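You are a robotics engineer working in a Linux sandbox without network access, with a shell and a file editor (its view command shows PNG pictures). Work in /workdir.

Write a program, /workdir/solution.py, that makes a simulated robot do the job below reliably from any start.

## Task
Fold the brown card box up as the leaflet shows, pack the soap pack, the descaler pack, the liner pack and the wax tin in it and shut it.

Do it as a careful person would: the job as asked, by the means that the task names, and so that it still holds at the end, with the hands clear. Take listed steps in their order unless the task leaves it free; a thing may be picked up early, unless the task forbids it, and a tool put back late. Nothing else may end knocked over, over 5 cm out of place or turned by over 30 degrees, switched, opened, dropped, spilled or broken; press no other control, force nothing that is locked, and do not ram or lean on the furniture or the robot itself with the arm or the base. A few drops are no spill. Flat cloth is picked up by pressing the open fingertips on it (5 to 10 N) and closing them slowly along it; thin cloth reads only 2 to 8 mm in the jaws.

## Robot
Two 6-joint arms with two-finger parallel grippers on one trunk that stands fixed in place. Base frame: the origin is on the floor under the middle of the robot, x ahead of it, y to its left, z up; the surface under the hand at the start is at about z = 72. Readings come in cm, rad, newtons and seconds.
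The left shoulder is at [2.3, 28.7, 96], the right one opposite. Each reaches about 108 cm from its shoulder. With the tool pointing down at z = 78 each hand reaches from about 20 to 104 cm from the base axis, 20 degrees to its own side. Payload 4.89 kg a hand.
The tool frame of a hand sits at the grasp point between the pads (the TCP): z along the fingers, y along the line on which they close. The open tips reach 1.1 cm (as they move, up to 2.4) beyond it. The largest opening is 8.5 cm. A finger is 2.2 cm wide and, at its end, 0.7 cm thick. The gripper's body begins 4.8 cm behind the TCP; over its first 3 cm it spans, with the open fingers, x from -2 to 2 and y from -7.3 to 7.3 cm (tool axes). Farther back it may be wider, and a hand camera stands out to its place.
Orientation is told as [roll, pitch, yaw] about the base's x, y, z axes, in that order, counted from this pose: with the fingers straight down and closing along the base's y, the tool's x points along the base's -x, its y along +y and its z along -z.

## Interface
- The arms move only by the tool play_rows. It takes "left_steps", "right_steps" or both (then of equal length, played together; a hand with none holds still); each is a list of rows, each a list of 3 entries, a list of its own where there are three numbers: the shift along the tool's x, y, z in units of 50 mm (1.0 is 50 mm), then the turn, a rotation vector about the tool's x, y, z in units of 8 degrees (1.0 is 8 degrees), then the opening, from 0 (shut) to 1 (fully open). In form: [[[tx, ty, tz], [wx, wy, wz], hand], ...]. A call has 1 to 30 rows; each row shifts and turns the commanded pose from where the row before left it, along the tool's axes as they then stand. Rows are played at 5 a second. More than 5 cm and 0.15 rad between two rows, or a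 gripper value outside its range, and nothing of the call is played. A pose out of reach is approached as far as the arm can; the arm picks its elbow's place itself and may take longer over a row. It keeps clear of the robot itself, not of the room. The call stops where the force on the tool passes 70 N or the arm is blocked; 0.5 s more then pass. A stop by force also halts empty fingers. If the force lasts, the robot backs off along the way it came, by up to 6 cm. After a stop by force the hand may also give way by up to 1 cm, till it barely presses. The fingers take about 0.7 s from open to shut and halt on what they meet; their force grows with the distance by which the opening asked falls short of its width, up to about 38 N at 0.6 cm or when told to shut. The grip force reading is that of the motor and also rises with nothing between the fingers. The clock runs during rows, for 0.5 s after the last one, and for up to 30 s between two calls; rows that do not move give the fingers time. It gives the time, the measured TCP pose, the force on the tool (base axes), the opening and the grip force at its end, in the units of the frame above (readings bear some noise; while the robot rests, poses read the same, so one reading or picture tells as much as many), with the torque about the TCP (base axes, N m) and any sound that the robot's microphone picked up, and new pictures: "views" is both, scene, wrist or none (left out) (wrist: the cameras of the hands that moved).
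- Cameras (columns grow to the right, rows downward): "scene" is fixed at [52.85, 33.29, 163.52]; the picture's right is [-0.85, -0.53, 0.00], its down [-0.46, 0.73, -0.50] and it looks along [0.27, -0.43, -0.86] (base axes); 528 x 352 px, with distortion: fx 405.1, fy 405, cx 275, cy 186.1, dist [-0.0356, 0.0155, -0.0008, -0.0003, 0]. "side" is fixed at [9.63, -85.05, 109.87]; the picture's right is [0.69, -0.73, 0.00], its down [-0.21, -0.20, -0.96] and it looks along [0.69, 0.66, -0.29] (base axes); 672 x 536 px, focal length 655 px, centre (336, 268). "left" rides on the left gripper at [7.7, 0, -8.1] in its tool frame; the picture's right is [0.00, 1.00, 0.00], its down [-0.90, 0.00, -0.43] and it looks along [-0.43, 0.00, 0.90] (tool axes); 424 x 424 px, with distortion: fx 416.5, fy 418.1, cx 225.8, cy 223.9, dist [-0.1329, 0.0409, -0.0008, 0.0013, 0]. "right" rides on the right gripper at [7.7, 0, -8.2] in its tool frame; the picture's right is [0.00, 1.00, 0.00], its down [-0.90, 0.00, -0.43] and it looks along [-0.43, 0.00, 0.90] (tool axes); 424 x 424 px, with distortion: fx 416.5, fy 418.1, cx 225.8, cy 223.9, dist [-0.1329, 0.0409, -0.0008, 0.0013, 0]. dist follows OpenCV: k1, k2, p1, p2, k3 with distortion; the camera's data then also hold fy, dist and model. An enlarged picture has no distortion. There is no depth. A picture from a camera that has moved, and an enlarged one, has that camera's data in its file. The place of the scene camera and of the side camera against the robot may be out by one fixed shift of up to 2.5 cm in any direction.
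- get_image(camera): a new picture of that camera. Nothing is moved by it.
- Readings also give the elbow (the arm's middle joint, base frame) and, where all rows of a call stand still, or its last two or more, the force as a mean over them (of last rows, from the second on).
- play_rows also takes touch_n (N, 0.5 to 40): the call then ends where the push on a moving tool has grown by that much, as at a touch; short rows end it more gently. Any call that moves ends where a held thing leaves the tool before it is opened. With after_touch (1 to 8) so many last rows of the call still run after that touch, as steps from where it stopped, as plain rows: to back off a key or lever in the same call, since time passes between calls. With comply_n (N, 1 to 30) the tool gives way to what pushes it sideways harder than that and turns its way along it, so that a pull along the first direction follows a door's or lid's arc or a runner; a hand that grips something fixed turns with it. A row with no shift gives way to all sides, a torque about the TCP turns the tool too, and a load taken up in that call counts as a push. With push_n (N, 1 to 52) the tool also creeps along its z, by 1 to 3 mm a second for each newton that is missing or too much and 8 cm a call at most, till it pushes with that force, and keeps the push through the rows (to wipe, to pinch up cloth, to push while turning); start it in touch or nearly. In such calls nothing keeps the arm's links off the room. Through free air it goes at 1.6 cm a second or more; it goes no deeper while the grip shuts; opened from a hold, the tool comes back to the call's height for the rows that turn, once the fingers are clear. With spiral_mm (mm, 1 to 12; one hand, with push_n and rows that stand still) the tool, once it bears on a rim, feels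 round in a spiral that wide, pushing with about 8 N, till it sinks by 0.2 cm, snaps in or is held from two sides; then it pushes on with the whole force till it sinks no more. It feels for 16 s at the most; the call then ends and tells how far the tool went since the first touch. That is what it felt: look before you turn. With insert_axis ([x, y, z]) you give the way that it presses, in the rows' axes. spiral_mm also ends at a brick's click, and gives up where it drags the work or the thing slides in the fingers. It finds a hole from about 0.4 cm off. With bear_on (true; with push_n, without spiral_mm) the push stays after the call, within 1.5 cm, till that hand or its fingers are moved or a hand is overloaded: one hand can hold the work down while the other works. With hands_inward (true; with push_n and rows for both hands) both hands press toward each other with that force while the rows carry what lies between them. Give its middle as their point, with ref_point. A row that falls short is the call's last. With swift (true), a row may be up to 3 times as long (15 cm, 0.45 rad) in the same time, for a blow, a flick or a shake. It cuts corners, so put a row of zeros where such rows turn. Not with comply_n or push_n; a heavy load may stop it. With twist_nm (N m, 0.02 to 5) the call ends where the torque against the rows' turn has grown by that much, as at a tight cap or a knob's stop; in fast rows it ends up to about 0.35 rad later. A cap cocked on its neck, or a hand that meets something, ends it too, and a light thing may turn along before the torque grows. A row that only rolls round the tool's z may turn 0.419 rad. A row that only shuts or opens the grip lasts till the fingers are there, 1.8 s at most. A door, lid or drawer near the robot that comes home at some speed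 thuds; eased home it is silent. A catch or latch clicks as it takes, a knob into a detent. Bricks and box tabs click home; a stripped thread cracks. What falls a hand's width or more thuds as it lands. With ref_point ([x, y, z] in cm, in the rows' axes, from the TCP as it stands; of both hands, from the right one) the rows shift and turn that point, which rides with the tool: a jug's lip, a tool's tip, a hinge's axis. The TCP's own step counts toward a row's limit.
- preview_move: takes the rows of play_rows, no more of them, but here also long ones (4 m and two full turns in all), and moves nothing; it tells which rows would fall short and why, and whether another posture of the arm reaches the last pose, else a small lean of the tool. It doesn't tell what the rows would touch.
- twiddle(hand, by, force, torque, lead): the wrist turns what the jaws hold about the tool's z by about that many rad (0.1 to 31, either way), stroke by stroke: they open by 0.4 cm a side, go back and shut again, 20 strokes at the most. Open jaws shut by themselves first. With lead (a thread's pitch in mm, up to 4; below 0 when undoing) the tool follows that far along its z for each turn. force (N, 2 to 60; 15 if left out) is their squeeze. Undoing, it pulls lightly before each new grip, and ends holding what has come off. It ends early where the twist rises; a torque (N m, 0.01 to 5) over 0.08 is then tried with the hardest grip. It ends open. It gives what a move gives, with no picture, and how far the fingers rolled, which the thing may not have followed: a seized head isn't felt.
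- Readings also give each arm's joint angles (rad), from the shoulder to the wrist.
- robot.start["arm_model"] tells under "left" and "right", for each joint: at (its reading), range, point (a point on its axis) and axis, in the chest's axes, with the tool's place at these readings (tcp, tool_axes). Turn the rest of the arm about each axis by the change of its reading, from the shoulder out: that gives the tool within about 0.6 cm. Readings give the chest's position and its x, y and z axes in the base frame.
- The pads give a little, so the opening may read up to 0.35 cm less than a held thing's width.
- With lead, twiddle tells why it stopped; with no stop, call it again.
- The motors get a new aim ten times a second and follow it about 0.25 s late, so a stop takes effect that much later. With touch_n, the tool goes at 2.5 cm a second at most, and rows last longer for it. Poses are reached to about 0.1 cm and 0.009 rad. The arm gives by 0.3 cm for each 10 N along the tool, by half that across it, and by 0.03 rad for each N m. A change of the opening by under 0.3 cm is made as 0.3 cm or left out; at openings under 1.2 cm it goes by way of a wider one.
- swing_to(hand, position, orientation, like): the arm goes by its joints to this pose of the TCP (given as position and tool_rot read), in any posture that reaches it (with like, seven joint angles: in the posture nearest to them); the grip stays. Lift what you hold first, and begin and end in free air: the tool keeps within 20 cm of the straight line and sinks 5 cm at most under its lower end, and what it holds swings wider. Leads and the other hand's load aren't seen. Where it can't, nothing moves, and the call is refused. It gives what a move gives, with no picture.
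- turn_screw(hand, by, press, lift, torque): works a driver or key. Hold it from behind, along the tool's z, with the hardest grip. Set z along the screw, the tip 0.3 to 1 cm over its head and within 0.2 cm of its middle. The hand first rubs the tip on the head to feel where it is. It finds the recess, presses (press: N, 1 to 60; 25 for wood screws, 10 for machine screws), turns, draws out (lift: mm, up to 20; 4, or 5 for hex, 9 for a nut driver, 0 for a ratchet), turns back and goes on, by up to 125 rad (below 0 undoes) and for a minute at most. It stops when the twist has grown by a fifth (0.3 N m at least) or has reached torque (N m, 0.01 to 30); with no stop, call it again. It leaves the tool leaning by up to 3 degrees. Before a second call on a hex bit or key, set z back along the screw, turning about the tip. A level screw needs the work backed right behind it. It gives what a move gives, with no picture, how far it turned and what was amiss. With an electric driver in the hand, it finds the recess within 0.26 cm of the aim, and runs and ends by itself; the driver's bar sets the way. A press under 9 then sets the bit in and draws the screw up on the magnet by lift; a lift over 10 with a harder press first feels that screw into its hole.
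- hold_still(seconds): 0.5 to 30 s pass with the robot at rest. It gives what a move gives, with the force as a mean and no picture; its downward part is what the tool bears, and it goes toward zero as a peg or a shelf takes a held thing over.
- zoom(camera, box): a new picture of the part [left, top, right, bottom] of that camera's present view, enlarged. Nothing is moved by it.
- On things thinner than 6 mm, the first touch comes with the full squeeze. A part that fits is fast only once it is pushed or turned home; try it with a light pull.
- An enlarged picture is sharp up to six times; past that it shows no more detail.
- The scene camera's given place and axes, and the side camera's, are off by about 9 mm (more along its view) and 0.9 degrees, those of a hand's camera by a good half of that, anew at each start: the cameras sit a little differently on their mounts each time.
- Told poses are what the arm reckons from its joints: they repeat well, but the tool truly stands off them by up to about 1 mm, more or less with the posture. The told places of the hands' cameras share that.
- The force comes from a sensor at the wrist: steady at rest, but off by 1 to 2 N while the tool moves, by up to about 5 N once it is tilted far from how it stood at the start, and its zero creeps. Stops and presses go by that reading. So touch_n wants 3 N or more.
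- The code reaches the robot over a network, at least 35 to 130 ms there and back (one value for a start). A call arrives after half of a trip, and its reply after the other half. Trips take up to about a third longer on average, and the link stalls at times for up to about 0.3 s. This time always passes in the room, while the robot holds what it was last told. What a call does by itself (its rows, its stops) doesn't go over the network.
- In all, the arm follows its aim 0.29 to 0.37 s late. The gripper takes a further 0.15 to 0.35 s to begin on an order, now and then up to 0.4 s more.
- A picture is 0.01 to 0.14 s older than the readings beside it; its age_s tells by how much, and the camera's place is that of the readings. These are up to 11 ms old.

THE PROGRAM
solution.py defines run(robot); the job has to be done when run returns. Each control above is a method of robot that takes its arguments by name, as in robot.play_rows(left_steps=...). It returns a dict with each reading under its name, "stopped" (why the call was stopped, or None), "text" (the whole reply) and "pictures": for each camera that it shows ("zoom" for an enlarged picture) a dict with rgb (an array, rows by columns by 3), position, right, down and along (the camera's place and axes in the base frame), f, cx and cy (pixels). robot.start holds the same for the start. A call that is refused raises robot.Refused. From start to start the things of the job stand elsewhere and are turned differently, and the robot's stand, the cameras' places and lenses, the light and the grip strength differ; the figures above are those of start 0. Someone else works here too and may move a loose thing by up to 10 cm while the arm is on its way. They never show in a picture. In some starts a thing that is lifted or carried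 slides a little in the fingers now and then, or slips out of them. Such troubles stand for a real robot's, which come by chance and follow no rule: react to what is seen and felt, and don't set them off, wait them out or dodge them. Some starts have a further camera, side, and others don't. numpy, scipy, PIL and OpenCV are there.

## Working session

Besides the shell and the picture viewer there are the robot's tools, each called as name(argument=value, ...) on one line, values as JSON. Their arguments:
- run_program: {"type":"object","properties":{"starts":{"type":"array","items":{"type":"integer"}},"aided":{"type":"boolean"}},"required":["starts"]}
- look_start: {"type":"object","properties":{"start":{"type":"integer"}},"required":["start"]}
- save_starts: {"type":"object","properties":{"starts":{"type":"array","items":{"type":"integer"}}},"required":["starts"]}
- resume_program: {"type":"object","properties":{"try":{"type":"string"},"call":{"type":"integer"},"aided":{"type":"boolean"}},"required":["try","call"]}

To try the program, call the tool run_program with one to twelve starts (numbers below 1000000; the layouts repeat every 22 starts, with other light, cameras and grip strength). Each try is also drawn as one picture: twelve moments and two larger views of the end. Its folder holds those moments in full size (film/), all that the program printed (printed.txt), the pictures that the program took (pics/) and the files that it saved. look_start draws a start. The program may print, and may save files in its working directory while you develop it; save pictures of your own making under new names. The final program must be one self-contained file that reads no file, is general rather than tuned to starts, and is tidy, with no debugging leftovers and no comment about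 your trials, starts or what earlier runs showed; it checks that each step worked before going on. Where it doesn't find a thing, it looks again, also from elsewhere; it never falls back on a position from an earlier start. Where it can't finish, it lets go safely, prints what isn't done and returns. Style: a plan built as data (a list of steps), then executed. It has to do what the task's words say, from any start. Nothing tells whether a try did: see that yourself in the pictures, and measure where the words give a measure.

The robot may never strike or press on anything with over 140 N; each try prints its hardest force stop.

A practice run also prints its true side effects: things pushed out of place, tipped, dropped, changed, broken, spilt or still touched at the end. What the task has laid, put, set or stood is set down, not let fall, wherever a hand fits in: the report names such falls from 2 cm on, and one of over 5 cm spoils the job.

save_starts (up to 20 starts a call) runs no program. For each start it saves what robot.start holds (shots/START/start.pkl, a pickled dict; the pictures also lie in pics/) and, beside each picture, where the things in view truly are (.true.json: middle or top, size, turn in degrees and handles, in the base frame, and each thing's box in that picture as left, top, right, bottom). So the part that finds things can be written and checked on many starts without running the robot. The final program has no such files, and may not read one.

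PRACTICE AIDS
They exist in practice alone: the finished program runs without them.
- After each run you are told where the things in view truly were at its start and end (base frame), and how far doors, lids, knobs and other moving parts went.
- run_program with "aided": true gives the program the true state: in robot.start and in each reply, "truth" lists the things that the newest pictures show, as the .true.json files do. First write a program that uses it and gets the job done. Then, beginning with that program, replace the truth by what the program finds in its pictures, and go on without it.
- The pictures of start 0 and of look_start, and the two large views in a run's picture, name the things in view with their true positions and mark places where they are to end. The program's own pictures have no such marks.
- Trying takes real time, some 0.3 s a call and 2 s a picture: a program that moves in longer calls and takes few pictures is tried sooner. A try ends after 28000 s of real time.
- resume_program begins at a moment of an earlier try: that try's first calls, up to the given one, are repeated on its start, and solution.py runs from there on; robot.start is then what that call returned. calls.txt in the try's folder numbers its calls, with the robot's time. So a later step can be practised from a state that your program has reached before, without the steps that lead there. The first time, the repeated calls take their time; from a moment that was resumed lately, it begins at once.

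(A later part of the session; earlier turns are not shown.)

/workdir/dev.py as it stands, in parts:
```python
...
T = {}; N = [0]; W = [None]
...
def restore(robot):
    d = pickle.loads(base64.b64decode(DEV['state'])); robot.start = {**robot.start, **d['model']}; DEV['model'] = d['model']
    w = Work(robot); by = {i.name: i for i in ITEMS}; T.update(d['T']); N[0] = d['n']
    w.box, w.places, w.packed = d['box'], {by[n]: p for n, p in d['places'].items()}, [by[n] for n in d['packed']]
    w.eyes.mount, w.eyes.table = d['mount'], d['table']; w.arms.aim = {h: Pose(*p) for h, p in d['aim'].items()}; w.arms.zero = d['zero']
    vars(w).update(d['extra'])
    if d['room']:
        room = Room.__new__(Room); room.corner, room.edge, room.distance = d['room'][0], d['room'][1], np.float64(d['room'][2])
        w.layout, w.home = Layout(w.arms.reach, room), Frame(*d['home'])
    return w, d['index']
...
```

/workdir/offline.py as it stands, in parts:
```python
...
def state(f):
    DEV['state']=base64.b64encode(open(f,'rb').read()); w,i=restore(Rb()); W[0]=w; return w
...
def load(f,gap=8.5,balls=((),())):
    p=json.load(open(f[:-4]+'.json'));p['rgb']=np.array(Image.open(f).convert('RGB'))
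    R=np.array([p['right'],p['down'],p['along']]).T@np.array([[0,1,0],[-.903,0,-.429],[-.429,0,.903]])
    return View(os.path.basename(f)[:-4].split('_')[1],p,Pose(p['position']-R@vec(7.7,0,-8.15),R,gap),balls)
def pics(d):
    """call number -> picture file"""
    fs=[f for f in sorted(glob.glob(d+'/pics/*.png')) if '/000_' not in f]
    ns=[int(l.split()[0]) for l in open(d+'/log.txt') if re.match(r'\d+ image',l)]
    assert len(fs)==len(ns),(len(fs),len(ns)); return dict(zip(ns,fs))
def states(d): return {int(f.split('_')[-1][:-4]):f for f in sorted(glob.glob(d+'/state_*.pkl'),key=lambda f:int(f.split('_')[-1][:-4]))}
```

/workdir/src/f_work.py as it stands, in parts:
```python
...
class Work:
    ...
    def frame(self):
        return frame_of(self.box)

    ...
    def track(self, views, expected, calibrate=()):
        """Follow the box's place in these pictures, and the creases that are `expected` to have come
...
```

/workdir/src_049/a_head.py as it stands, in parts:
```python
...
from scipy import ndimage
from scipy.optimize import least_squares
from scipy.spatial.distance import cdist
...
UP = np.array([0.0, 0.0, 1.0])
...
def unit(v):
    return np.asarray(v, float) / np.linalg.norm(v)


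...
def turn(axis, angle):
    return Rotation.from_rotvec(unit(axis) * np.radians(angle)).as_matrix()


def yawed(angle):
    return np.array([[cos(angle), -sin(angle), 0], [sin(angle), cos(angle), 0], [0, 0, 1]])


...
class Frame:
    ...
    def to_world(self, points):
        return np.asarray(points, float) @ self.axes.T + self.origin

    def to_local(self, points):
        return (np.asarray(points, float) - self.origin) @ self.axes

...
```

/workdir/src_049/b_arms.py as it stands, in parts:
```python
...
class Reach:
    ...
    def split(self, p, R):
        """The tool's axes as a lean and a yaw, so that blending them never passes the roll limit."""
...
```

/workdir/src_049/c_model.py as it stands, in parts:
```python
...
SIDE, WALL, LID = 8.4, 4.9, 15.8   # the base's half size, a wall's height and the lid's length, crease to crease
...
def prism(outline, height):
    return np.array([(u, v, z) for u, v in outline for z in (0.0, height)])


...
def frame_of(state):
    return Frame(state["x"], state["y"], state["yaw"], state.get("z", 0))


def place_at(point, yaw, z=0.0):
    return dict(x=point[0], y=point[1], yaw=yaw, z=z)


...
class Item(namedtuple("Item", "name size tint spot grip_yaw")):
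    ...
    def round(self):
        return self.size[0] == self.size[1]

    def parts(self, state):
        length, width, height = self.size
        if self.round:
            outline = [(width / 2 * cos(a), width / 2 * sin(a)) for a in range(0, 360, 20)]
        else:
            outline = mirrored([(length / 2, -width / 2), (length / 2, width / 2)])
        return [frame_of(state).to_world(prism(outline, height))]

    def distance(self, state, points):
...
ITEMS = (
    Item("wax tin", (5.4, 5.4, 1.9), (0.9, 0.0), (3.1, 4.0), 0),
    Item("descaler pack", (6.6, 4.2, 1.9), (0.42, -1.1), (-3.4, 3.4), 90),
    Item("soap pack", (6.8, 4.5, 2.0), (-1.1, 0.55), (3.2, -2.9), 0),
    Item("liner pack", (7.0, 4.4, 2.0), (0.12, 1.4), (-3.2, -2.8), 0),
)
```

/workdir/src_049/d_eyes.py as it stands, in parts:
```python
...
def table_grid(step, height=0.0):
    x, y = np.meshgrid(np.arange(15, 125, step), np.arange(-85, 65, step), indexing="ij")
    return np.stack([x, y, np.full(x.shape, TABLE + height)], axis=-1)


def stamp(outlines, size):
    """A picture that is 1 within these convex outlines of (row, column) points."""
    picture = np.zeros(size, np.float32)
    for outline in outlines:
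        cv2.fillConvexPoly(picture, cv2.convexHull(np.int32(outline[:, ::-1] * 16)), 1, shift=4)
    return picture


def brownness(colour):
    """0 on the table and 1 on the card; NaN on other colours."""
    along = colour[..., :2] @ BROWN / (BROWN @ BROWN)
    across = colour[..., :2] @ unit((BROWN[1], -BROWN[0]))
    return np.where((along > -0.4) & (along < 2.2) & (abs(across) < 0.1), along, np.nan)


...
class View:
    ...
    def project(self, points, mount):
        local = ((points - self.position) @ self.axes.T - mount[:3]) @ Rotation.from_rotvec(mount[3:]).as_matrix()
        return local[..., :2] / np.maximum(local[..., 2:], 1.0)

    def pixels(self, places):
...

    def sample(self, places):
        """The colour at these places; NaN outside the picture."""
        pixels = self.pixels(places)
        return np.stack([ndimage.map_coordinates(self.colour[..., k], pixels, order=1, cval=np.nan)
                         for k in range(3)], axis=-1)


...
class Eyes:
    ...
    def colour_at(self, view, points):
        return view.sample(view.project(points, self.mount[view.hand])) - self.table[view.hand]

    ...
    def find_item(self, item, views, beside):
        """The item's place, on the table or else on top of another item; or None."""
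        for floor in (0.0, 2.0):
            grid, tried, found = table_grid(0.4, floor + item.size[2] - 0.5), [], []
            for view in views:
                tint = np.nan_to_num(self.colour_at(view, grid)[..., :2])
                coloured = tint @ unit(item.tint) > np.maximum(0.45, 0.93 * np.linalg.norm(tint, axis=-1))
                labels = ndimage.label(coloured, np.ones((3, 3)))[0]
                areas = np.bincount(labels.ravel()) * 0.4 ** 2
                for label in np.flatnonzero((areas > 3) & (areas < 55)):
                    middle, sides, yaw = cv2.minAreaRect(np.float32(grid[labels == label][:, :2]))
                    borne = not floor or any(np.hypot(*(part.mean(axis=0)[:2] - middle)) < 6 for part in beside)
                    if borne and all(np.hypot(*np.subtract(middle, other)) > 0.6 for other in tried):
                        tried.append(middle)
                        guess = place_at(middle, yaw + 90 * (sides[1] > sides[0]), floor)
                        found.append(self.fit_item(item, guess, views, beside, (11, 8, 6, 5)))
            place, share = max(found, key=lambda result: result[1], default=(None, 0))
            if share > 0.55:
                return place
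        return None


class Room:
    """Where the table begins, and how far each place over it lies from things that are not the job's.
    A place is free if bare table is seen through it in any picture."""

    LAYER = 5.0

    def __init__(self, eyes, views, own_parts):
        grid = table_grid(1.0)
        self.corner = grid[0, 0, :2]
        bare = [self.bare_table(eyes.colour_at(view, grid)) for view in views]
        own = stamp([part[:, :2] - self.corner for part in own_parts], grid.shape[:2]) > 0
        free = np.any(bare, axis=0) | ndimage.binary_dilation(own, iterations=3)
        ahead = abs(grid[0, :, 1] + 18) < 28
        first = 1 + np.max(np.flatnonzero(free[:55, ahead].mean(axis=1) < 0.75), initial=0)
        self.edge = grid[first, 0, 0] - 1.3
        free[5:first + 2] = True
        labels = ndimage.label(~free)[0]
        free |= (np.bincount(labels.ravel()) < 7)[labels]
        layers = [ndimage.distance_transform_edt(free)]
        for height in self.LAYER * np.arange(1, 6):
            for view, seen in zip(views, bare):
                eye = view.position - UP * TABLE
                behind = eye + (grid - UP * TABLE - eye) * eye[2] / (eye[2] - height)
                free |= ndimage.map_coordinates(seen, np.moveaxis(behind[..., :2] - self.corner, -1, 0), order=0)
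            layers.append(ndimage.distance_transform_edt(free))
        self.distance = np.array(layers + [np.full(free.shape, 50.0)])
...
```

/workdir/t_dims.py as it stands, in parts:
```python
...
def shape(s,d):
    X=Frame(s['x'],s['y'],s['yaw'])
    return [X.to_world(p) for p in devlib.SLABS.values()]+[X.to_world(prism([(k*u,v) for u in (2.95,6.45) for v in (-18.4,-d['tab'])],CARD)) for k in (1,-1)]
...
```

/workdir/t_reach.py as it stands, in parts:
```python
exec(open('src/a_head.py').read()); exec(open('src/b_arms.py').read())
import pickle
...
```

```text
truly, at the end (base frame, cm): brown card box middle [62.0, -20.3, 72.1], turned -179.0 degrees; soap pack middle [53.0, 9.0, 73.0], turned 145.0 degrees; brown card box inside top [62.0, -20.5, 72.3], turned -179.0 degrees; descaler pack middle [74.2, 14.6, 72.9], turned -113.0 degrees; liner pack middle [87.2, 7.9, 73.0], turned -8.0 degrees; wax tin middle [63.0, -16.5, 75.0], turned -83.0 degrees; brown card box wall top middle [61.8, -12.2, 77.1], turned to 79.8 degrees (shut 90.0, open 0.0)
truly, parts that move: brown card box right back ear turns from 90 (shut) to 0 (open) degrees: 0 at the start, -73.7 to 172 on the way, 92.5 at the end; brown card box back wall turns from 90 (shut) to 0 (open) degrees: -0 at the start, -0.5 to 0.2 on the way, 0.2 at the end; brown card box right lid wing turns from 90 (shut) to 0 (open) degrees: 0 at the start, 0 to 172 on the way, 100.3 at the end; brown card box lid turns from 90 (shut) to 0 (open) degrees: 0 at the start, -0.2 to 0.1 on the way, -0.2 at the end; brown card box right side turns from 90 (shut) to 0 (open) degrees: 0 at the start, 0 to 159.6 on the way, 88.6 at the end; brown card box right front ear turns from 90 (shut) to 0 (open) degrees: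 -0 at the start, -73.8 to 142.7 on the way, 89.8 at the end; brown card box front wall turns from 90 (shut) to 0 (open) degrees: -0 at the start, -0.1 to 90.9 on the way, 89.5 at the end; brown card box wall top turns from 90 (shut) to 0 (open) degrees: -0 at the start, -0 to 80.8 on the way, 79.8 at the end
[0] find the box and the four th
  [18] survey err=(-0.13,0.05,0.5)
  home [ 60.4 -20. ] edge 44.7 wax  err=[0.  0.1 0. ] at [ -9.1 -25.7   0.9] desc err=[-0.   0.   0.2] at [ 23.4 -28.7   0.9] soap err=[ 0.  -0.  -0.2] at [ 16.7 -17.1   1. ] line err=[-0.1  0.1  1.1] at [  9.2 -32.1   1. ]
[18] bring the box to where both 
  [22] take soap err=[-0.1 -0.   0.5] at [ 16.6 -17.1   1. ] left tilt 0 w 4.5
  [27] located soap err=[ 0.  -0.  -0.2] at [ 35.9 -10.7   1. ]
  [43] seen err=(-0.14,0.03,-0.2) rs=57/55
  [54] seen err=(0.08,-0.02,-0.2)
[54] size the box up with both ha
  [57] seen err=(0.08,0.00,-0.2)
  [63] seen err=(0.06,-0.12,-0.1)
[63] raise the right side
  [75] seen err=(-0.03,-0.09,0.0) rs=84/83 rbe=-35/-37 rfe=-35/-37
[75] raise the left side
  [91] seen err=(-0.09,-0.08,0.1) ls=83/81 lbe=-33/-35 lfe=-33/-33
[91] turn the back ears in
  [104] seen err=(-0.03,-0.08,0.1) rbe=74/84 lbe=73/82
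[104] turn the front ears in
  [116] seen err=(-0.02,-0.02,0.1) rs=80/83 rfe=74/80 ls=79/81 lfe=77/85
[116] crease the inner wall
  [130] seen err=(-0.15,-0.02,0.6) fw=4/0 iw=78/83
[130] raise the front wall and loc
  [150] seen err=(-0.10,-0.09,-0.1) fw=90/92 wt=80/84 iw=99/95 rs=89/88 rfe=90/90 ls=89/87 lfe=90/90
[150] square the back ears
  [163] seen err=(-0.09,-0.10,0.5) rbe=92/95 lbe=93/95
[163] fold the lid's right wing up
  [180] seen err=(-0.16,-0.13,0.3) rw=100/101
[180] fold the lid's left wing up
  [197] seen err=(-0.09,-0.13,0.2) lw=100/100
[197] fold the lid's flap up
  [213] seen err=(-0.11,-0.21,0.2) flap=47/49
[213] pack the wax tin
  [217] take wax  err=[0.  0.1 0. ] at [-35.3 -10.9   0.9] right tilt 20 w 5.4
  [222] located wax  err=[-0.   0.1  0. ] at [-13.6 -23.1   0.9]
  [226] take wax  err=[ 0.1 -0.1  0. ] at [-13.6 -23.    0.9] left tilt 0 w 5.4
  [233] DROP wax  D=2.5 from [-1.2 -5.9  5.9] gap 5.17
pack the wax tin: test drop
  [237] seen err=(-0.04,-0.21,0.2) lid=-0/-6
  [249] after review wax  err=[12.1 19.2  0. ] at [-1.1 -4.   3. ] tilt 96 z 0.0
  [253] located wax  err=[ 0.3 -1.9  0. ] at [-1.1 -4.   3. ]
pack the wax tin: the wax tin is not seen
  [272] seen err=(-0.10,-0.19,0.2) bw=0/5
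  [284] after review wax  err=[ 0.3 -1.9  0. ] at [-1.2 -4.   3. ] tilt 96 z 0.0
pack the wax tin: the wax tin is not seen
  [303] seen err=(-0.10,-0.20,0.2) lw=100/109
  [315] after review wax  err=[ 0.3 -1.9  0. ] at [-1.2 -4.   3. ] tilt 96 z 0.0
pack the wax tin: the wax tin is not seen
GAVE UP
end 331 calls 2638 s sim 752.7

start 65: the program ran to its end; ended at 1067 s after 478 calls; force stops 0; side effects: rb tabs was dropped, not set down; rb wax was dropped, not set down; descaler pack was let fall 5 cm into its place; liner pack was let fall 4 cm into its place; wax tin was let fall 6 cm into its place; picture: runs/050_start65/film.png
truly, at the start (base frame, cm): brown card box middle [61.6, -32.6, 72.1], turned 84.0 degrees; soap pack middle [75.6, -8.1, 73.0], turned -140.0 degrees; brown card box inside top [61.5, -32.6, 72.3], turned 84.0 degrees; descaler pack middle [68.2, 4.9, 72.9], turned -147.0 degrees; liner pack middle [87.9, -9.6, 73.0], turned 62.0 degrees; wax tin middle [86.1, -19.4, 72.9], turned 55.0 degrees; brown card box left side middle [60.5, -43.7, 72.1], turned to -0.0 degrees (shut 90.0, open 0.0); brown card box left front ear middle [71.4, -44.8, 72.1], turned to -0.0 degrees (shut 90.0, open 0.0); brown card box front wall middle [72.5, -33.7, 72.1], turned to -0.0 degrees (shut 90.0, open 0.0); brown card box left back ear middle [49.7, -42.5, 72.1], turned to 0.0 degrees (shut 90.0, open 0.0); brown card box wall top middle [75.2, -34.0, 72.1], turned to 0.0 degrees (shut 90.0, open 0.0); brown card box inner wall middle [78.0, -34.3, 72.1], turned to 0.0 degrees (shut 90.0, open 0.0); brown card box back wall middle [50.8, -31.5, 72.1], turned to -0.0 degrees (shut 90.0, open 0.0); lift rod middle [73.4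, 24.7, 82.8], turned -90.0 degrees; brown card box right side middle [62.8, -21.5, 72.1], turned to -0.0 degrees (shut 90.0, open 0.0); brown card box right front ear middle [73.7, -22.7, 72.1], turned to -0.0 degrees (shut 90.0, open 0.0)
truly, at the end (base frame, cm): brown card box middle [59.8, -19.9, 72.1], turned 179.0 degrees; soap pack middle [56.7, -17.4, 74.8], turned -151.0 degrees; brown card box inside top [59.8, -20.1, 72.3], turned 179.0 degrees; descaler pack middle [60.7, -15.6, 73.2], turned -165.0 degrees; liner pack middle [66.0, -16.3, 74.8], turned 89.0 degrees; wax tin middle [64.5, -21.2, 73.2], turned 117.0 degrees; brown card box left side middle [68.5, -20.1, 74.6], turned to 88.7 degrees (shut 90.0, open 0.0); brown card box left front ear middle [65.8, -12.0, 74.7], turned to 89.6 degrees (shut 90.0, open 0.0); brown card box wall top middle [60.0, -11.8, 77.1], turned to 80.8 degrees (shut 90.0, open 0.0); brown card box inner wall middle [60.0, -12.2, 74.7], turned to 98.2 degrees (shut 90.0, open 0.0); brown card box front wall middle [60.0, -11.5, 74.6], turned to 89.5 degrees (shut 90.0, open 0.0); brown card box left back ear middle [65.6, -28.0, 74.7], turned to 92.8 degrees (shut 90.0, open 0.0); brown card box right front ear middle [54.2, -11.7, 74.7], turned to 89.6 degrees (shut 90.0, open 0.0); brown card box right side middle [51.1, -19.7, 74.6], turned to 88.7 degrees (shut 90.0, open 0.0); brown card box back wall middle [59.6, -30.8, 72.2], turned to 0.6 degrees (shut 90.0, open 0.0); brown card box right back ear middle [53.7, -27.7, 74.7], turned to 92.2 degrees (shut 90.0, open 0.0)
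truly, parts that move: brown card box left side turns from 90 (shut) to 0 (open) degrees: -0 at the start, -0 to 158.4 on the way, 88.7 at the end; brown card box left front ear turns from 90 (shut) to 0 (open) degrees: -0 at the start, -68.9 to 140 on the way, 89.6 at the end; brown card box front wall turns from 90 (shut) to 0 (open) degrees: -0 at the start, -0.1 to 92 on the way, 89.5 at the end; brown card box left back ear turns from 90 (shut) to 0 (open) degrees: 0 at the start, -68.9 to 172 on the way, 92.8 at the end; brown card box wall top turns from 90 (shut) to 0 (open) degrees: 0 at the start, 0 to 80.9 on the way, 80.8 at the end; brown card box inner wall turns from 90 (shut) to 0 (open) degrees: 0 at the start, 0 to 147.3 on the way, 98.2 at the end; brown card box back wall turns from 90 (shut) to 0 (open) degrees: -0 at the start, -1 to 0.7 on the way, 0.6 at the end; brown card box right side turns from 90 (shut) to 0 (open) degrees: -0 at the start, -0 to 159 on the way, 88.7 at the end
from [ 1.  -7.8  5.9] gap 4.84
pack the soap pack: test drop
  [299] seen err=(-0.13,-0.09,-0.0)
  [311] after review soap err=[ 0.   0.  -0.7] at [ 1.7 -5.9  5.2] tilt 33 z 2.0
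  [315] located soap err=[  0.6  -0.8 -12. ] at [ 1.7 -5.9  5.2]
  [319] located soap err=[  1.   -1.4 -11.2] at [ 1.7 -5.9  5.2]
  [319] take soap err=[  1.   -1.4 -11.2] at [ 1.7 -5.9  5.2] False
  [319] take soap err=[  1.   -1.4 -11.2] at [ 1.7 -5.9  5.2] False
  [319] take soap err=[  1.   -1.4 -11.2] at [ 1.7 -5.9  5.2] False
pack the soap pack: no hand reaches the soap pack
  [322] seen err=(-0.11,-0.05,-0.1)
  [334] after review soap err=[ 0.1 -0.2  1.1] at [ 1.7 -5.9  5.2] tilt 33 z 2.0
  [338] located soap err=[  1.1  -1.5 -11.7] at [ 1.7 -5.9  5.2]
  [342] located soap err=[ 0.6 -1.4 -0.7] at [ 1.7 -3.7  3.2]
  [346] located soap err=[ 0.6 -1.3 -0.6] at [ 1.7 -3.7  3.2]
pack the soap pack: the fingers met something beside the soap pack
  [353] seen err=(-0.06,-0.10,-0.2) lid=0/-6
  [365] after review soap err=[ 0.  -0.5 -5.5] at [ 3.1 -2.5  2.8] tilt 25 z 0.0
[365] pack the liner pack
  [369] located line err=[-0.   0.1 -0.5] at [-22.9  -9.3   1. ]
  [373] take line err=[0.1 0.  0.4] at [-22.8  -9.4   1. ] right tilt 0 w 4.4
  [380] DROP line D=2.5 from [-5.9 -3.7  6. ] gap 4.13
pack the liner pack: test drop
  [384] seen err=(-0.06,-0.07,-0.2)
  [396] after review line err=[ 16.8   5.2 -29.6] at [-6.2 -3.8  2.8] tilt 26 z 0.0
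  [412] located line err=[-0.1  0.9  2.1] at [-6.2 -3.8  2.8]
  [416] located line err=[ 0.7 -0.8  3.7] at [-6.2 -3.8  2.8]
  [416] take line err=[ 0.7 -0.8  3.7] at [-6.2 -3.8  2.8] False
pack the liner pack: no hand reaches the liner pack
  [419] seen err=(-0.05,-0.10,-0.2)
  [431] after review line err=[-0.1  1.1  2. ] at [-6.2 -3.8  2.8] tilt 26 z 2.0
  [435] located line err=[0.6 0.3 4.3] at [-6.2 -3.8  2.8]
  [439] located line err=[-0.4  0.8  6.4] at [-6.2 -3.8  2.8]
  [443] located line err=[0.6 0.3 4.2] at [-6.2 -3.8  2.8]
  [447] located line err=[0.6 1.4 6.1] at [-6.2 -3.8  2.8]
pack the liner pack: the liner pack does not lie where it was seen
  [450] seen err=(-0.04,-0.07,-0.2)
  [462] after review line err=[0.6 1.4 6.1] at [-6.2 -3.8  2.8] tilt 26 z 0.0
  [466] located line err=[0.6 0.2 4. ] at [-6.2 -3.8  2.8]
  [470] located line err=[0.6 1.4 5.6] at [-6.2 -3.8  2.8]
  [474] located line err=[0.6 1.4 4.5] at [-6.2 -3.8  2.8]
pack the liner pack: the fingers met something beside the liner pack
GAVE UP
end 478 calls 3373 s sim 1067.3
```

```bash
cd /workdir; cat > t_tum.py <<'E'
from offline import *
CASES=[(44,315,1),(44,351,2),(44,422,2),(46,264,0),(49,272,1),(52,397,3),(54,239,0),(56,246,0),(60,249,0),(65,311,2),(65,365,2),(65,396,3),(44,239,0),(49,230,0),(52,295,1),(52,351,2),(52,243,0)]
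def case(s,n,i):
    d=f'runs/050_start{s}';sts=states(d);P=pics(d);w=state(sts[max(k for k in sts if k<n)])
    ns=[k for k in P if n-15<k<=n];views=[load(P[k]) for k in ns]
    l=next(l for l in open(d+'/printed.txt') if f'[{n}] after review' in l)
    at=np.array(re.search(r'at \[(.*?)\]',l).group(1).split(),float);tilt=float(re.search(r'tilt (\d+)',l).group(1))
    w.track(views[:2],{})
    return w,ITEMS[i],views,w.frame.to_world(at),tilt
if __name__=='__main__':
    rows=[]
    for c in CASES[:12]:
        w,it,views,p,tilt=case(*c);row=[]
        for v in views:
            r,cc=v.pixels(v.project(p,w.eyes.mount[v.hand])).astype(int)
            im=np.pad(v.picture['rgb'],((500,500),(500,500),(0,0)))[r+450:r+550,cc+450:cc+550]
            row.append(im if im.shape[:2]==(100,100) else np.zeros((100,100,3),np.uint8))
        rows.append(np.hstack(row))
    Image.fromarray(np.uint8(np.clip(np.vstack(rows)*1.6,0,255))).save('v/tum.png')
E
python3 t_tum.py; grep -n "DROP\|after rev\|^\[" runs/050_start65/printed.txt | tail -18 | cut -c1-150
```

```text
  [258] seen err=(-0.05,-0.16,0.2) fw=90/90 wt=79/84 iw=100/95 flap=47/51 rs=89/89 rw=100/103 rbe=92/95 rfe=90/90 ls=89/87 lw=100/100 lbe=93/95 lfe=90/90
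  [315] seen err=(-0.17,-0.16,0.2) lw=100/110
  [315] seen err=(-1.23,-0.18,0.3)
  [216] seen err=(0.02,-0.07,-0.1) lw=100/100
  [245] seen err=(-0.03,-0.18,0.2) wt=84/84 iw=95/95 bw=0/6 lid=0/-7 flap=46/46
  [370] seen err=(0.06,0.00,0.4) wt=79/84 iw=100/95 lw=100/109
  [212] seen err=(0.06,-0.24,-0.2) bw=-0/0 lid=0/0 rw=100/112 lw=101/100
  [219] seen err=(-0.11,-0.10,-0.3)
  [213] seen err=(-0.07,-0.22,0.2) rw=100/101
  [283] seen err=(-0.13,-0.10,-0.0)
  [283] seen err=(0.04,0.49,-2.2)
  [365] seen err=(-0.06,-0.07,-0.2) lid=0/-6 flap=48/51
30:[196] fold the lid's left wing up
32:[213] fold the lid's flap up
34:[229] pack the wax tin
36:  [240] DROP wax  D=3.5 from [-4.7  0.9  6. ] gap 5.15
39:  [256] after review wax  err=[ 0.1 -0.1  0. ] at [-4.8  1.1  1.2] tilt 0 z 0.0
40:[256] pack the descaler pack
42:  [267] DROP desc D=3.5 from [-0.6 -4.9  5.9] gap 3.94
45:  [283] after review desc err=[ 0.2 -0.3  0.5] at [-0.4 -4.9  1.2] tilt 0 z 0.0
46:[283] pack the soap pack
48:  [294] DROP soap D=0.6 from [ 1.  -7.8  5.9] gap 4.84
51:  [311] after review soap err=[ 0.   0.  -0.7] at [ 1.7 -5.9  5.2] tilt 33 z 2.0
59:  [334] after review soap err=[ 0.1 -0.2  1.1] at [ 1.7 -5.9  5.2] tilt 33 z 2.0
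65:  [365] after review soap err=[ 0.  -0.5 -5.5] at [ 3.1 -2.5  2.8] tilt 25 z 0.0
66:[365] pack the liner pack
69:  [380] DROP line D=2.5 from [-5.9 -3.7  6. ] gap 4.13
72:  [396] after review line err=[ 16.8   5.2 -29.6] at [-6.2 -3.8  2.8] tilt 26 z 0.0
78:  [431] after review line err=[-0.1  1.1  2. ] at [-6.2 -3.8  2.8] tilt 26 z 2.0
85:  [462] after review line err=[0.6 1.4 6.1] at [-6.2 -3.8  2.8] tilt 26 z 0.0
```

View /workdir/v/tum.png

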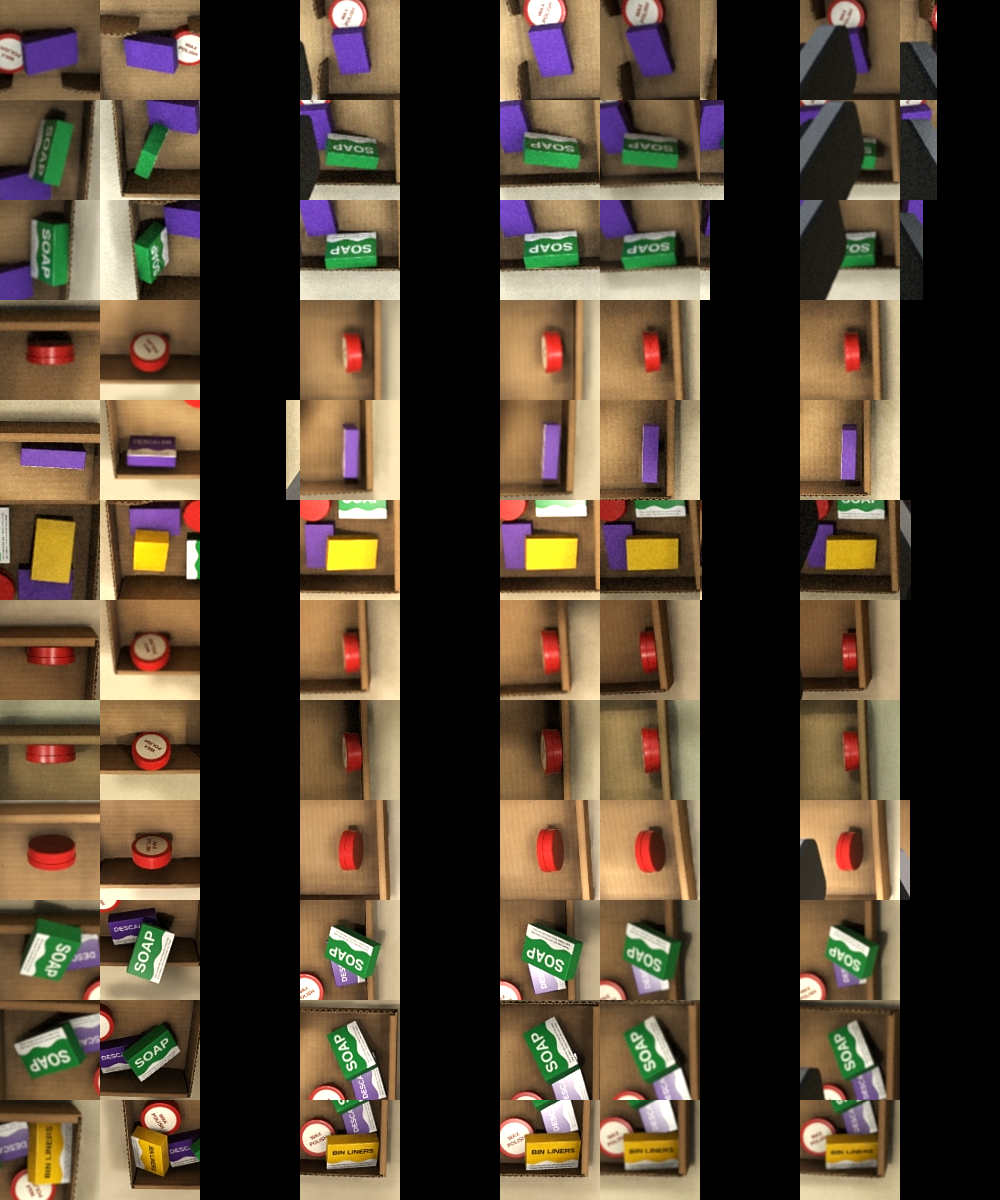

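```bash
cd /workdir; python3 - <<'E'
def sub(f,a,b):
    s=open(f).read(); assert s.count(a)==1,(f,a,s.count(a)); open(f,'w').write(s.replace(a,b))
sub('src/a_head.py',"from scipy.optimize import least_squares","from scipy.optimize import differential_evolution, least_squares")
sub('src/c_model.py','''def place_at(point, yaw, z=0.0):
    return dict(x=point[0], y=point[1], yaw=yaw, z=z)
''','''def place_at(point, yaw, z=0.0, tilt=0.0, rising=0):
    """An item's place: its middle, its turn and the height of its lowest point. One that has
    tumbled is tilted, and rises toward a bearing counted from its length."""
    return dict(x=point[0], y=point[1], yaw=yaw, z=z, tilt=tilt, rising=rising)
''')
sub('src/c_model.py','''        return [frame_of(state).to_world(prism(outline, height))]
''','''        solid = prism(outline, height) - UP * height / 2
        solid = solid @ turn(yawed(state["rising"])[:, 1], state["tilt"])
        return [frame_of(state).to_world(solid - UP * solid[:, 2].min())]

    def coloured(self, colour):
        tint = np.nan_to_num(colour[..., :2])
        return tint @ unit(self.tint) > np.maximum(0.45, 0.93 * np.linalg.norm(tint, axis=-1))
''')
sub('src/d_eyes.py','''                tint = np.nan_to_num(self.colour_at(view, grid)[..., :2])
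                coloured = tint @ unit(item.tint) > np.maximum(0.45, 0.93 * np.linalg.norm(tint, axis=-1))
                labels = ndimage.label(coloured, np.ones((3, 3)))[0]
''','''                labels = ndimage.label(item.coloured(self.colour_at(view, grid)), np.ones((3, 3)))[0]
''')
sub('src/d_eyes.py','''                return place
        return None

''','''                return place
        return None

    def find_fallen(self, item, views, box):
        """The place, however tilted, of an item that lies in the box or against it; or None."""
        grid = table_grid(0.5, 2.5)
        votes = ndimage.gaussian_filter(sum(1.0 * item.coloured(self.colour_at(view, grid)) for view in views), 3)
        votes[abs(box.to_local(grid)[..., :2]).max(axis=-1) > SIDE + 4] = 0
        if votes.max() < 0.7:
            return None
        middle, cuts = grid.reshape(-1, 3)[votes.argmax()], []
        for view in views:
            corner = np.int32(view.pixels(view.project(middle, self.mount[view.hand]))) - 60
            colour = np.pad(view.colour - self.table[view.hand], ((400, 400), (400, 400), (0, 0)), constant_values=np.nan)
            colour = colour[corner[0] + 400:corner[0] + 520, corner[1] + 400:corner[1] + 520]
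            evidence = np.where(item.coloured(colour), 1, np.where(np.isnan(brownness(colour)), 0, -0.5))
            if (evidence > 0).any():
                cuts.append((view, corner, evidence))

        def misfit(x):
            solid = item.parts(place_at(x, *x[2:5], 90 * round(x[5])))[0]
            outlines = [view.pixels(view.project(solid, self.mount[view.hand])).T - corner for view, corner, _ in cuts]
            return -sum(np.sum(cut[2] * stamp([outline], (120, 120))) for cut, outline in zip(cuts, outlines))

        bounds = [(middle[0] - 2.5, middle[0] + 2.5), (middle[1] - 2.5, middle[1] + 2.5), (-180, 180), (0, 4), (0, 95), (0, 1)]
        x = differential_evolution(misfit, bounds, maxiter=60, popsize=12, tol=0.003, seed=0, polish=False).x
        return place_at(x, *x[2:5], 90 * round(x[5]))

''')
E
cat > t_tum2.py <<'E'
from t_tum import *
import time
def report(*a): pass
import offline; offline.report=report
rows=[]
for c in CASES:
    w,it,views,p,tilt=case(*c);t=time.time()
    pl=w.eyes.find_fallen(it,views,w.frame)
    if not pl: print(c,None);continue
    S=it.parts(pl)[0]
    print(c,it.name[:4],'err',(S.mean(0)-p).round(1),f'tilt {pl["tilt"]:.0f}/{tilt:.0f} z={pl["z"]:.1f} yaw={pl["yaw"]:.0f} r={pl["rising"]} {time.time()-t:.1f}s',flush=True)
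    row=[]
    for v in [views[k] for k in (0,1,3,5,6,8)]:
        r,cc=v.pixels(v.project(p,w.eyes.mount[v.hand])).astype(int)
        im=np.uint8(np.clip(v.picture['rgb']*1.5,0,255));px=v.pixels(v.project(S,w.eyes.mount[v.hand])).T[:,::-1]
        cv2.polylines(im,[cv2.convexHull(np.int32(px*16))],True,(0,255,255),1,cv2.LINE_AA,4)
        im=np.pad(im,((500,500),(500,500),(0,0)))[r+450:r+550,cc+450:cc+550]
        row.append(im if im.shape[:2]==(100,100) else np.zeros((100,100,3),np.uint8))
    rows.append(np.hstack(row))
rows+=[rows[0]*0]*(len(rows)%2);h=len(rows)//2
Image.fromarray(np.hstack([np.vstack(rows[:h]),np.vstack(rows[h:])])).save('v/tum.png')
E
sed -i "s/w.box, w.places, w.packed = d\['box'\], {by\[n\]: p for n, p in/w.box, w.places, w.packed = d['box'], {by[n]: {'tilt': 0, 'rising': 0, **p} for n, p in/" dev.py; python3 t_tum2.py
```

```text
(44, 315, 1) desc err [-0.1  0.1  0.3] tilt 18/160 z=0.7 yaw=-175 r=0 1.1s
(44, 351, 2) soap err [0.2 0.1 0.4] tilt 86/77 z=1.9 yaw=-101 r=90 1.2s
(44, 422, 2) soap err [0.2 0.2 0.4] tilt 76/62 z=1.2 yaw=-89 r=90 1.3s
(46, 264, 0) wax  err [0.  0.2 0.1] tilt 86/80 z=0.3 yaw=3 r=90 2.4s
(49, 272, 1) desc err [-0.  -0.1  0.7] tilt 86/90 z=1.0 yaw=-1 r=90 1.1s
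(52, 397, 3) line err [0.1 0.3 0.3] tilt 6/162 z=1.4 yaw=88 r=90 1.2s
(54, 239, 0) wax  err [ 0.1 -0.1  0.4] tilt 79/80 z=0.5 yaw=2 r=90 1.8s
(56, 246, 0) wax  err [0.  0.  0.1] tilt 81/81 z=0.3 yaw=2 r=90 1.7s
(60, 249, 0) wax  err [-0.  -0.1  0.2] tilt 87/96 z=0.5 yaw=-89 r=0 1.7s
(65, 311, 2) soap err [-0.   0.1 -0. ] tilt 34/33 z=2.4 yaw=71 r=0 1.3s
(65, 365, 2) soap err [ 0.2 -0.2 -0.2] tilt 32/25 z=0.6 yaw=23 r=90 1.3s
(65, 396, 3) line err [-0.9  0.1 -0. ] tilt 66/26 z=0.4 yaw=-85 r=90 1.3s
(44, 239, 0) wax  err [-0.1  0.   0.6] tilt 9/0 z=0.4 yaw=-132 r=0 1.7s
(49, 230, 0) wax  err [ 0.1 -0.1  0.2] tilt 9/180 z=0.1 yaw=144 r=90 1.0s
(52, 295, 1) desc err [0.3 0.1 0.3] tilt 1/180 z=0.5 yaw=-159 r=90 1.2s
(52, 351, 2) soap err [ 0.1 -0.1  0.1] tilt 2/0 z=0.3 yaw=90 r=0 1.6s
(52, 243, 0) wax  err [-0.2 -1.4  1.3] tilt 20/180 z=0.3 yaw=-28 r=0 1.7s
```

View /workdir/v/tum.png

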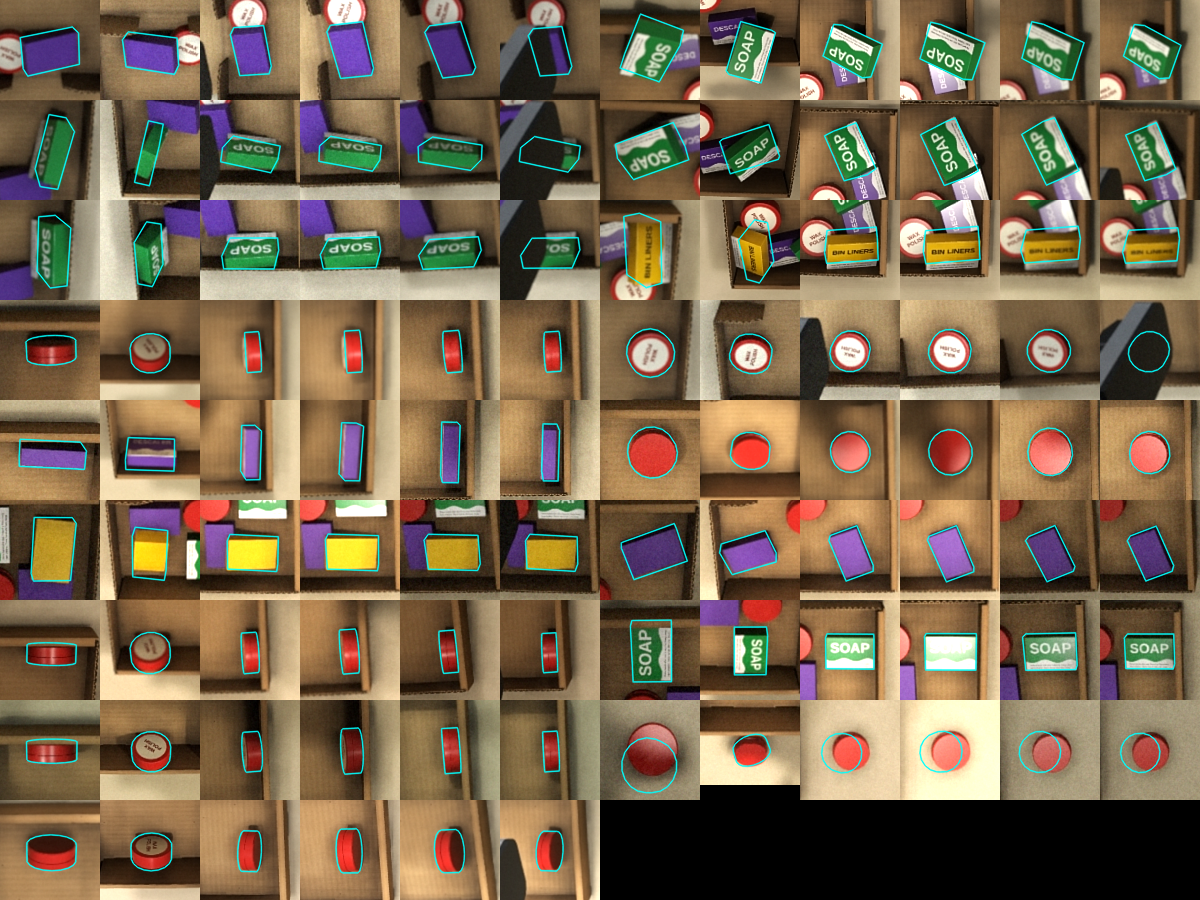

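```bash
cd /workdir; python3 - <<'E'
def sub(f,a,b):
    s=open(f).read(); assert s.count(a)==1,(f,a,s.count(a)); open(f,'w').write(s.replace(a,b))
s=open('src/d_eyes.py').read()
a=s.index('    def find_fallen');b=s.index('class Room')
s=s[:a]+'''    def find_tumbled(self, item, views, box):
        """The place, however tilted, at which the item's outline covers most of its colour and least
        of the card in these pictures; or None if it is not in or beside the box."""
        grid = table_grid(0.5, 2.5)
        grid = grid[abs(box.to_local(grid)[..., :2]).max(axis=-1) < SIDE + 9]
        votes = sum(1.0 * item.coloured(self.colour_at(view, grid)) for view in views)
        if np.sum(votes > 1) < 12:
            return None
        middle = np.median(grid[votes > votes.max() / 2], axis=0)
        cuts, size = [], (120, 120)
        for view in views:
            corner = view.pixels(view.project(middle, self.mount[view.hand])).round() - size[0] / 2
            colour = view.at_pixels(np.indices(size) + corner[:, None, None]) - self.table[view.hand]
            if item.coloured(colour).any():
                cuts.append((view, corner, np.where(item.coloured(colour), 2, -np.nan_to_num(brownness(colour), nan=0.3).clip(0, 1))))

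        def placed(x):
            return place_at(middle[:2] + x[:2], *x[2:5], 90 * round(x[5]))

        def misfit(x):
            solid = item.parts(placed(x))[0]
            return -sum(np.sum(evidence * stamp([view.pixels(view.project(solid, self.mount[view.hand])).T - corner], size))
                        for view, corner, evidence in cuts)

        bounds = [(-2.5, 2.5), (-2.5, 2.5), (-180, 180), (0, 4), (0, 95), (0, 1)]
        return placed(differential_evolution(misfit, bounds, maxiter=80, tol=0.003, seed=0, polish=False).x)


'''+s[b:]
open('src/d_eyes.py','w').write(s)
sub('src/d_eyes.py','''    def sample(self, places):
        """The colour at these places; NaN outside the picture."""
        pixels = self.pixels(places)
        return np.stack([ndimage.map_coordinates(self.colour[..., k], pixels, order=1, cval=np.nan)
                         for k in range(3)], axis=-1)
''','''    def at_pixels(self, pixels):
        return np.stack([ndimage.map_coordinates(self.colour[..., k], pixels, order=1, cval=np.nan)
                         for k in range(3)], axis=-1)

    def sample(self, places):
        """The colour at these places; NaN outside the picture."""
        return self.at_pixels(self.pixels(places))
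''')
E
sed -i 's/find_fallen/find_tumbled/' t_tum2.py; python3 t_tum2.py
```

```text
(44, 315, 1) desc err [0.  0.1 0.2] tilt 22/160 z=0.3 yaw=-176 r=0 1.1s
(44, 351, 2) soap err [0.1 0.2 0.3] tilt 82/77 z=1.7 yaw=-102 r=90 1.3s
(44, 422, 2) soap err [0.1 0.2 0.3] tilt 77/62 z=1.0 yaw=-87 r=90 1.3s
(46, 264, 0) wax  err [0.1 0.1 0.2] tilt 78/80 z=0.3 yaw=-2 r=90 1.7s
(49, 272, 1) desc err [-0.  -0.1  0.6] tilt 86/90 z=0.9 yaw=-1 r=90 1.3s
(52, 397, 3) line err [0.3 0.2 0.1] tilt 19/162 z=0.4 yaw=-96 r=0 1.4s
(54, 239, 0) wax  err [ 0.1 -0.2  0.4] tilt 78/80 z=0.5 yaw=2 r=90 2.8s
(56, 246, 0) wax  err [0.  0.  0.1] tilt 81/81 z=0.2 yaw=2 r=90 1.8s
(60, 249, 0) wax  err [-0.1 -0.2  0.6] tilt 53/96 z=0.9 yaw=-2 r=90 1.4s
(65, 311, 2) soap err [-0.   0.1  0. ] tilt 33/33 z=2.6 yaw=71 r=0 1.2s
(65, 365, 2) soap err [ 0.3 -0.6  0.3] tilt 56/25 z=0.7 yaw=23 r=90 1.3s
(65, 396, 3) line err [-0.4  0.1  0.2] tilt 42/26 z=0.8 yaw=89 r=90 1.5s
(44, 239, 0) wax  err [-0.1  0.1  0.6] tilt 17/0 z=0.1 yaw=-159 r=0 1.6s
(49, 230, 0) wax  err [ 0.1 -0.1  0.3] tilt 13/180 z=0.0 yaw=144 r=90 1.3s
(52, 295, 1) desc err [ 0.3 -0.   0.4] tilt 0/180 z=0.6 yaw=20 r=90 1.0s
(52, 351, 2) soap err [-0.6 -0.   1.5] tilt 72/0 z=0.3 yaw=-88 r=90 1.2s
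(52, 243, 0) wax  err [0.1 0.1 0.2] tilt 2/180 z=0.0 yaw=-52 r=0 1.4s
```

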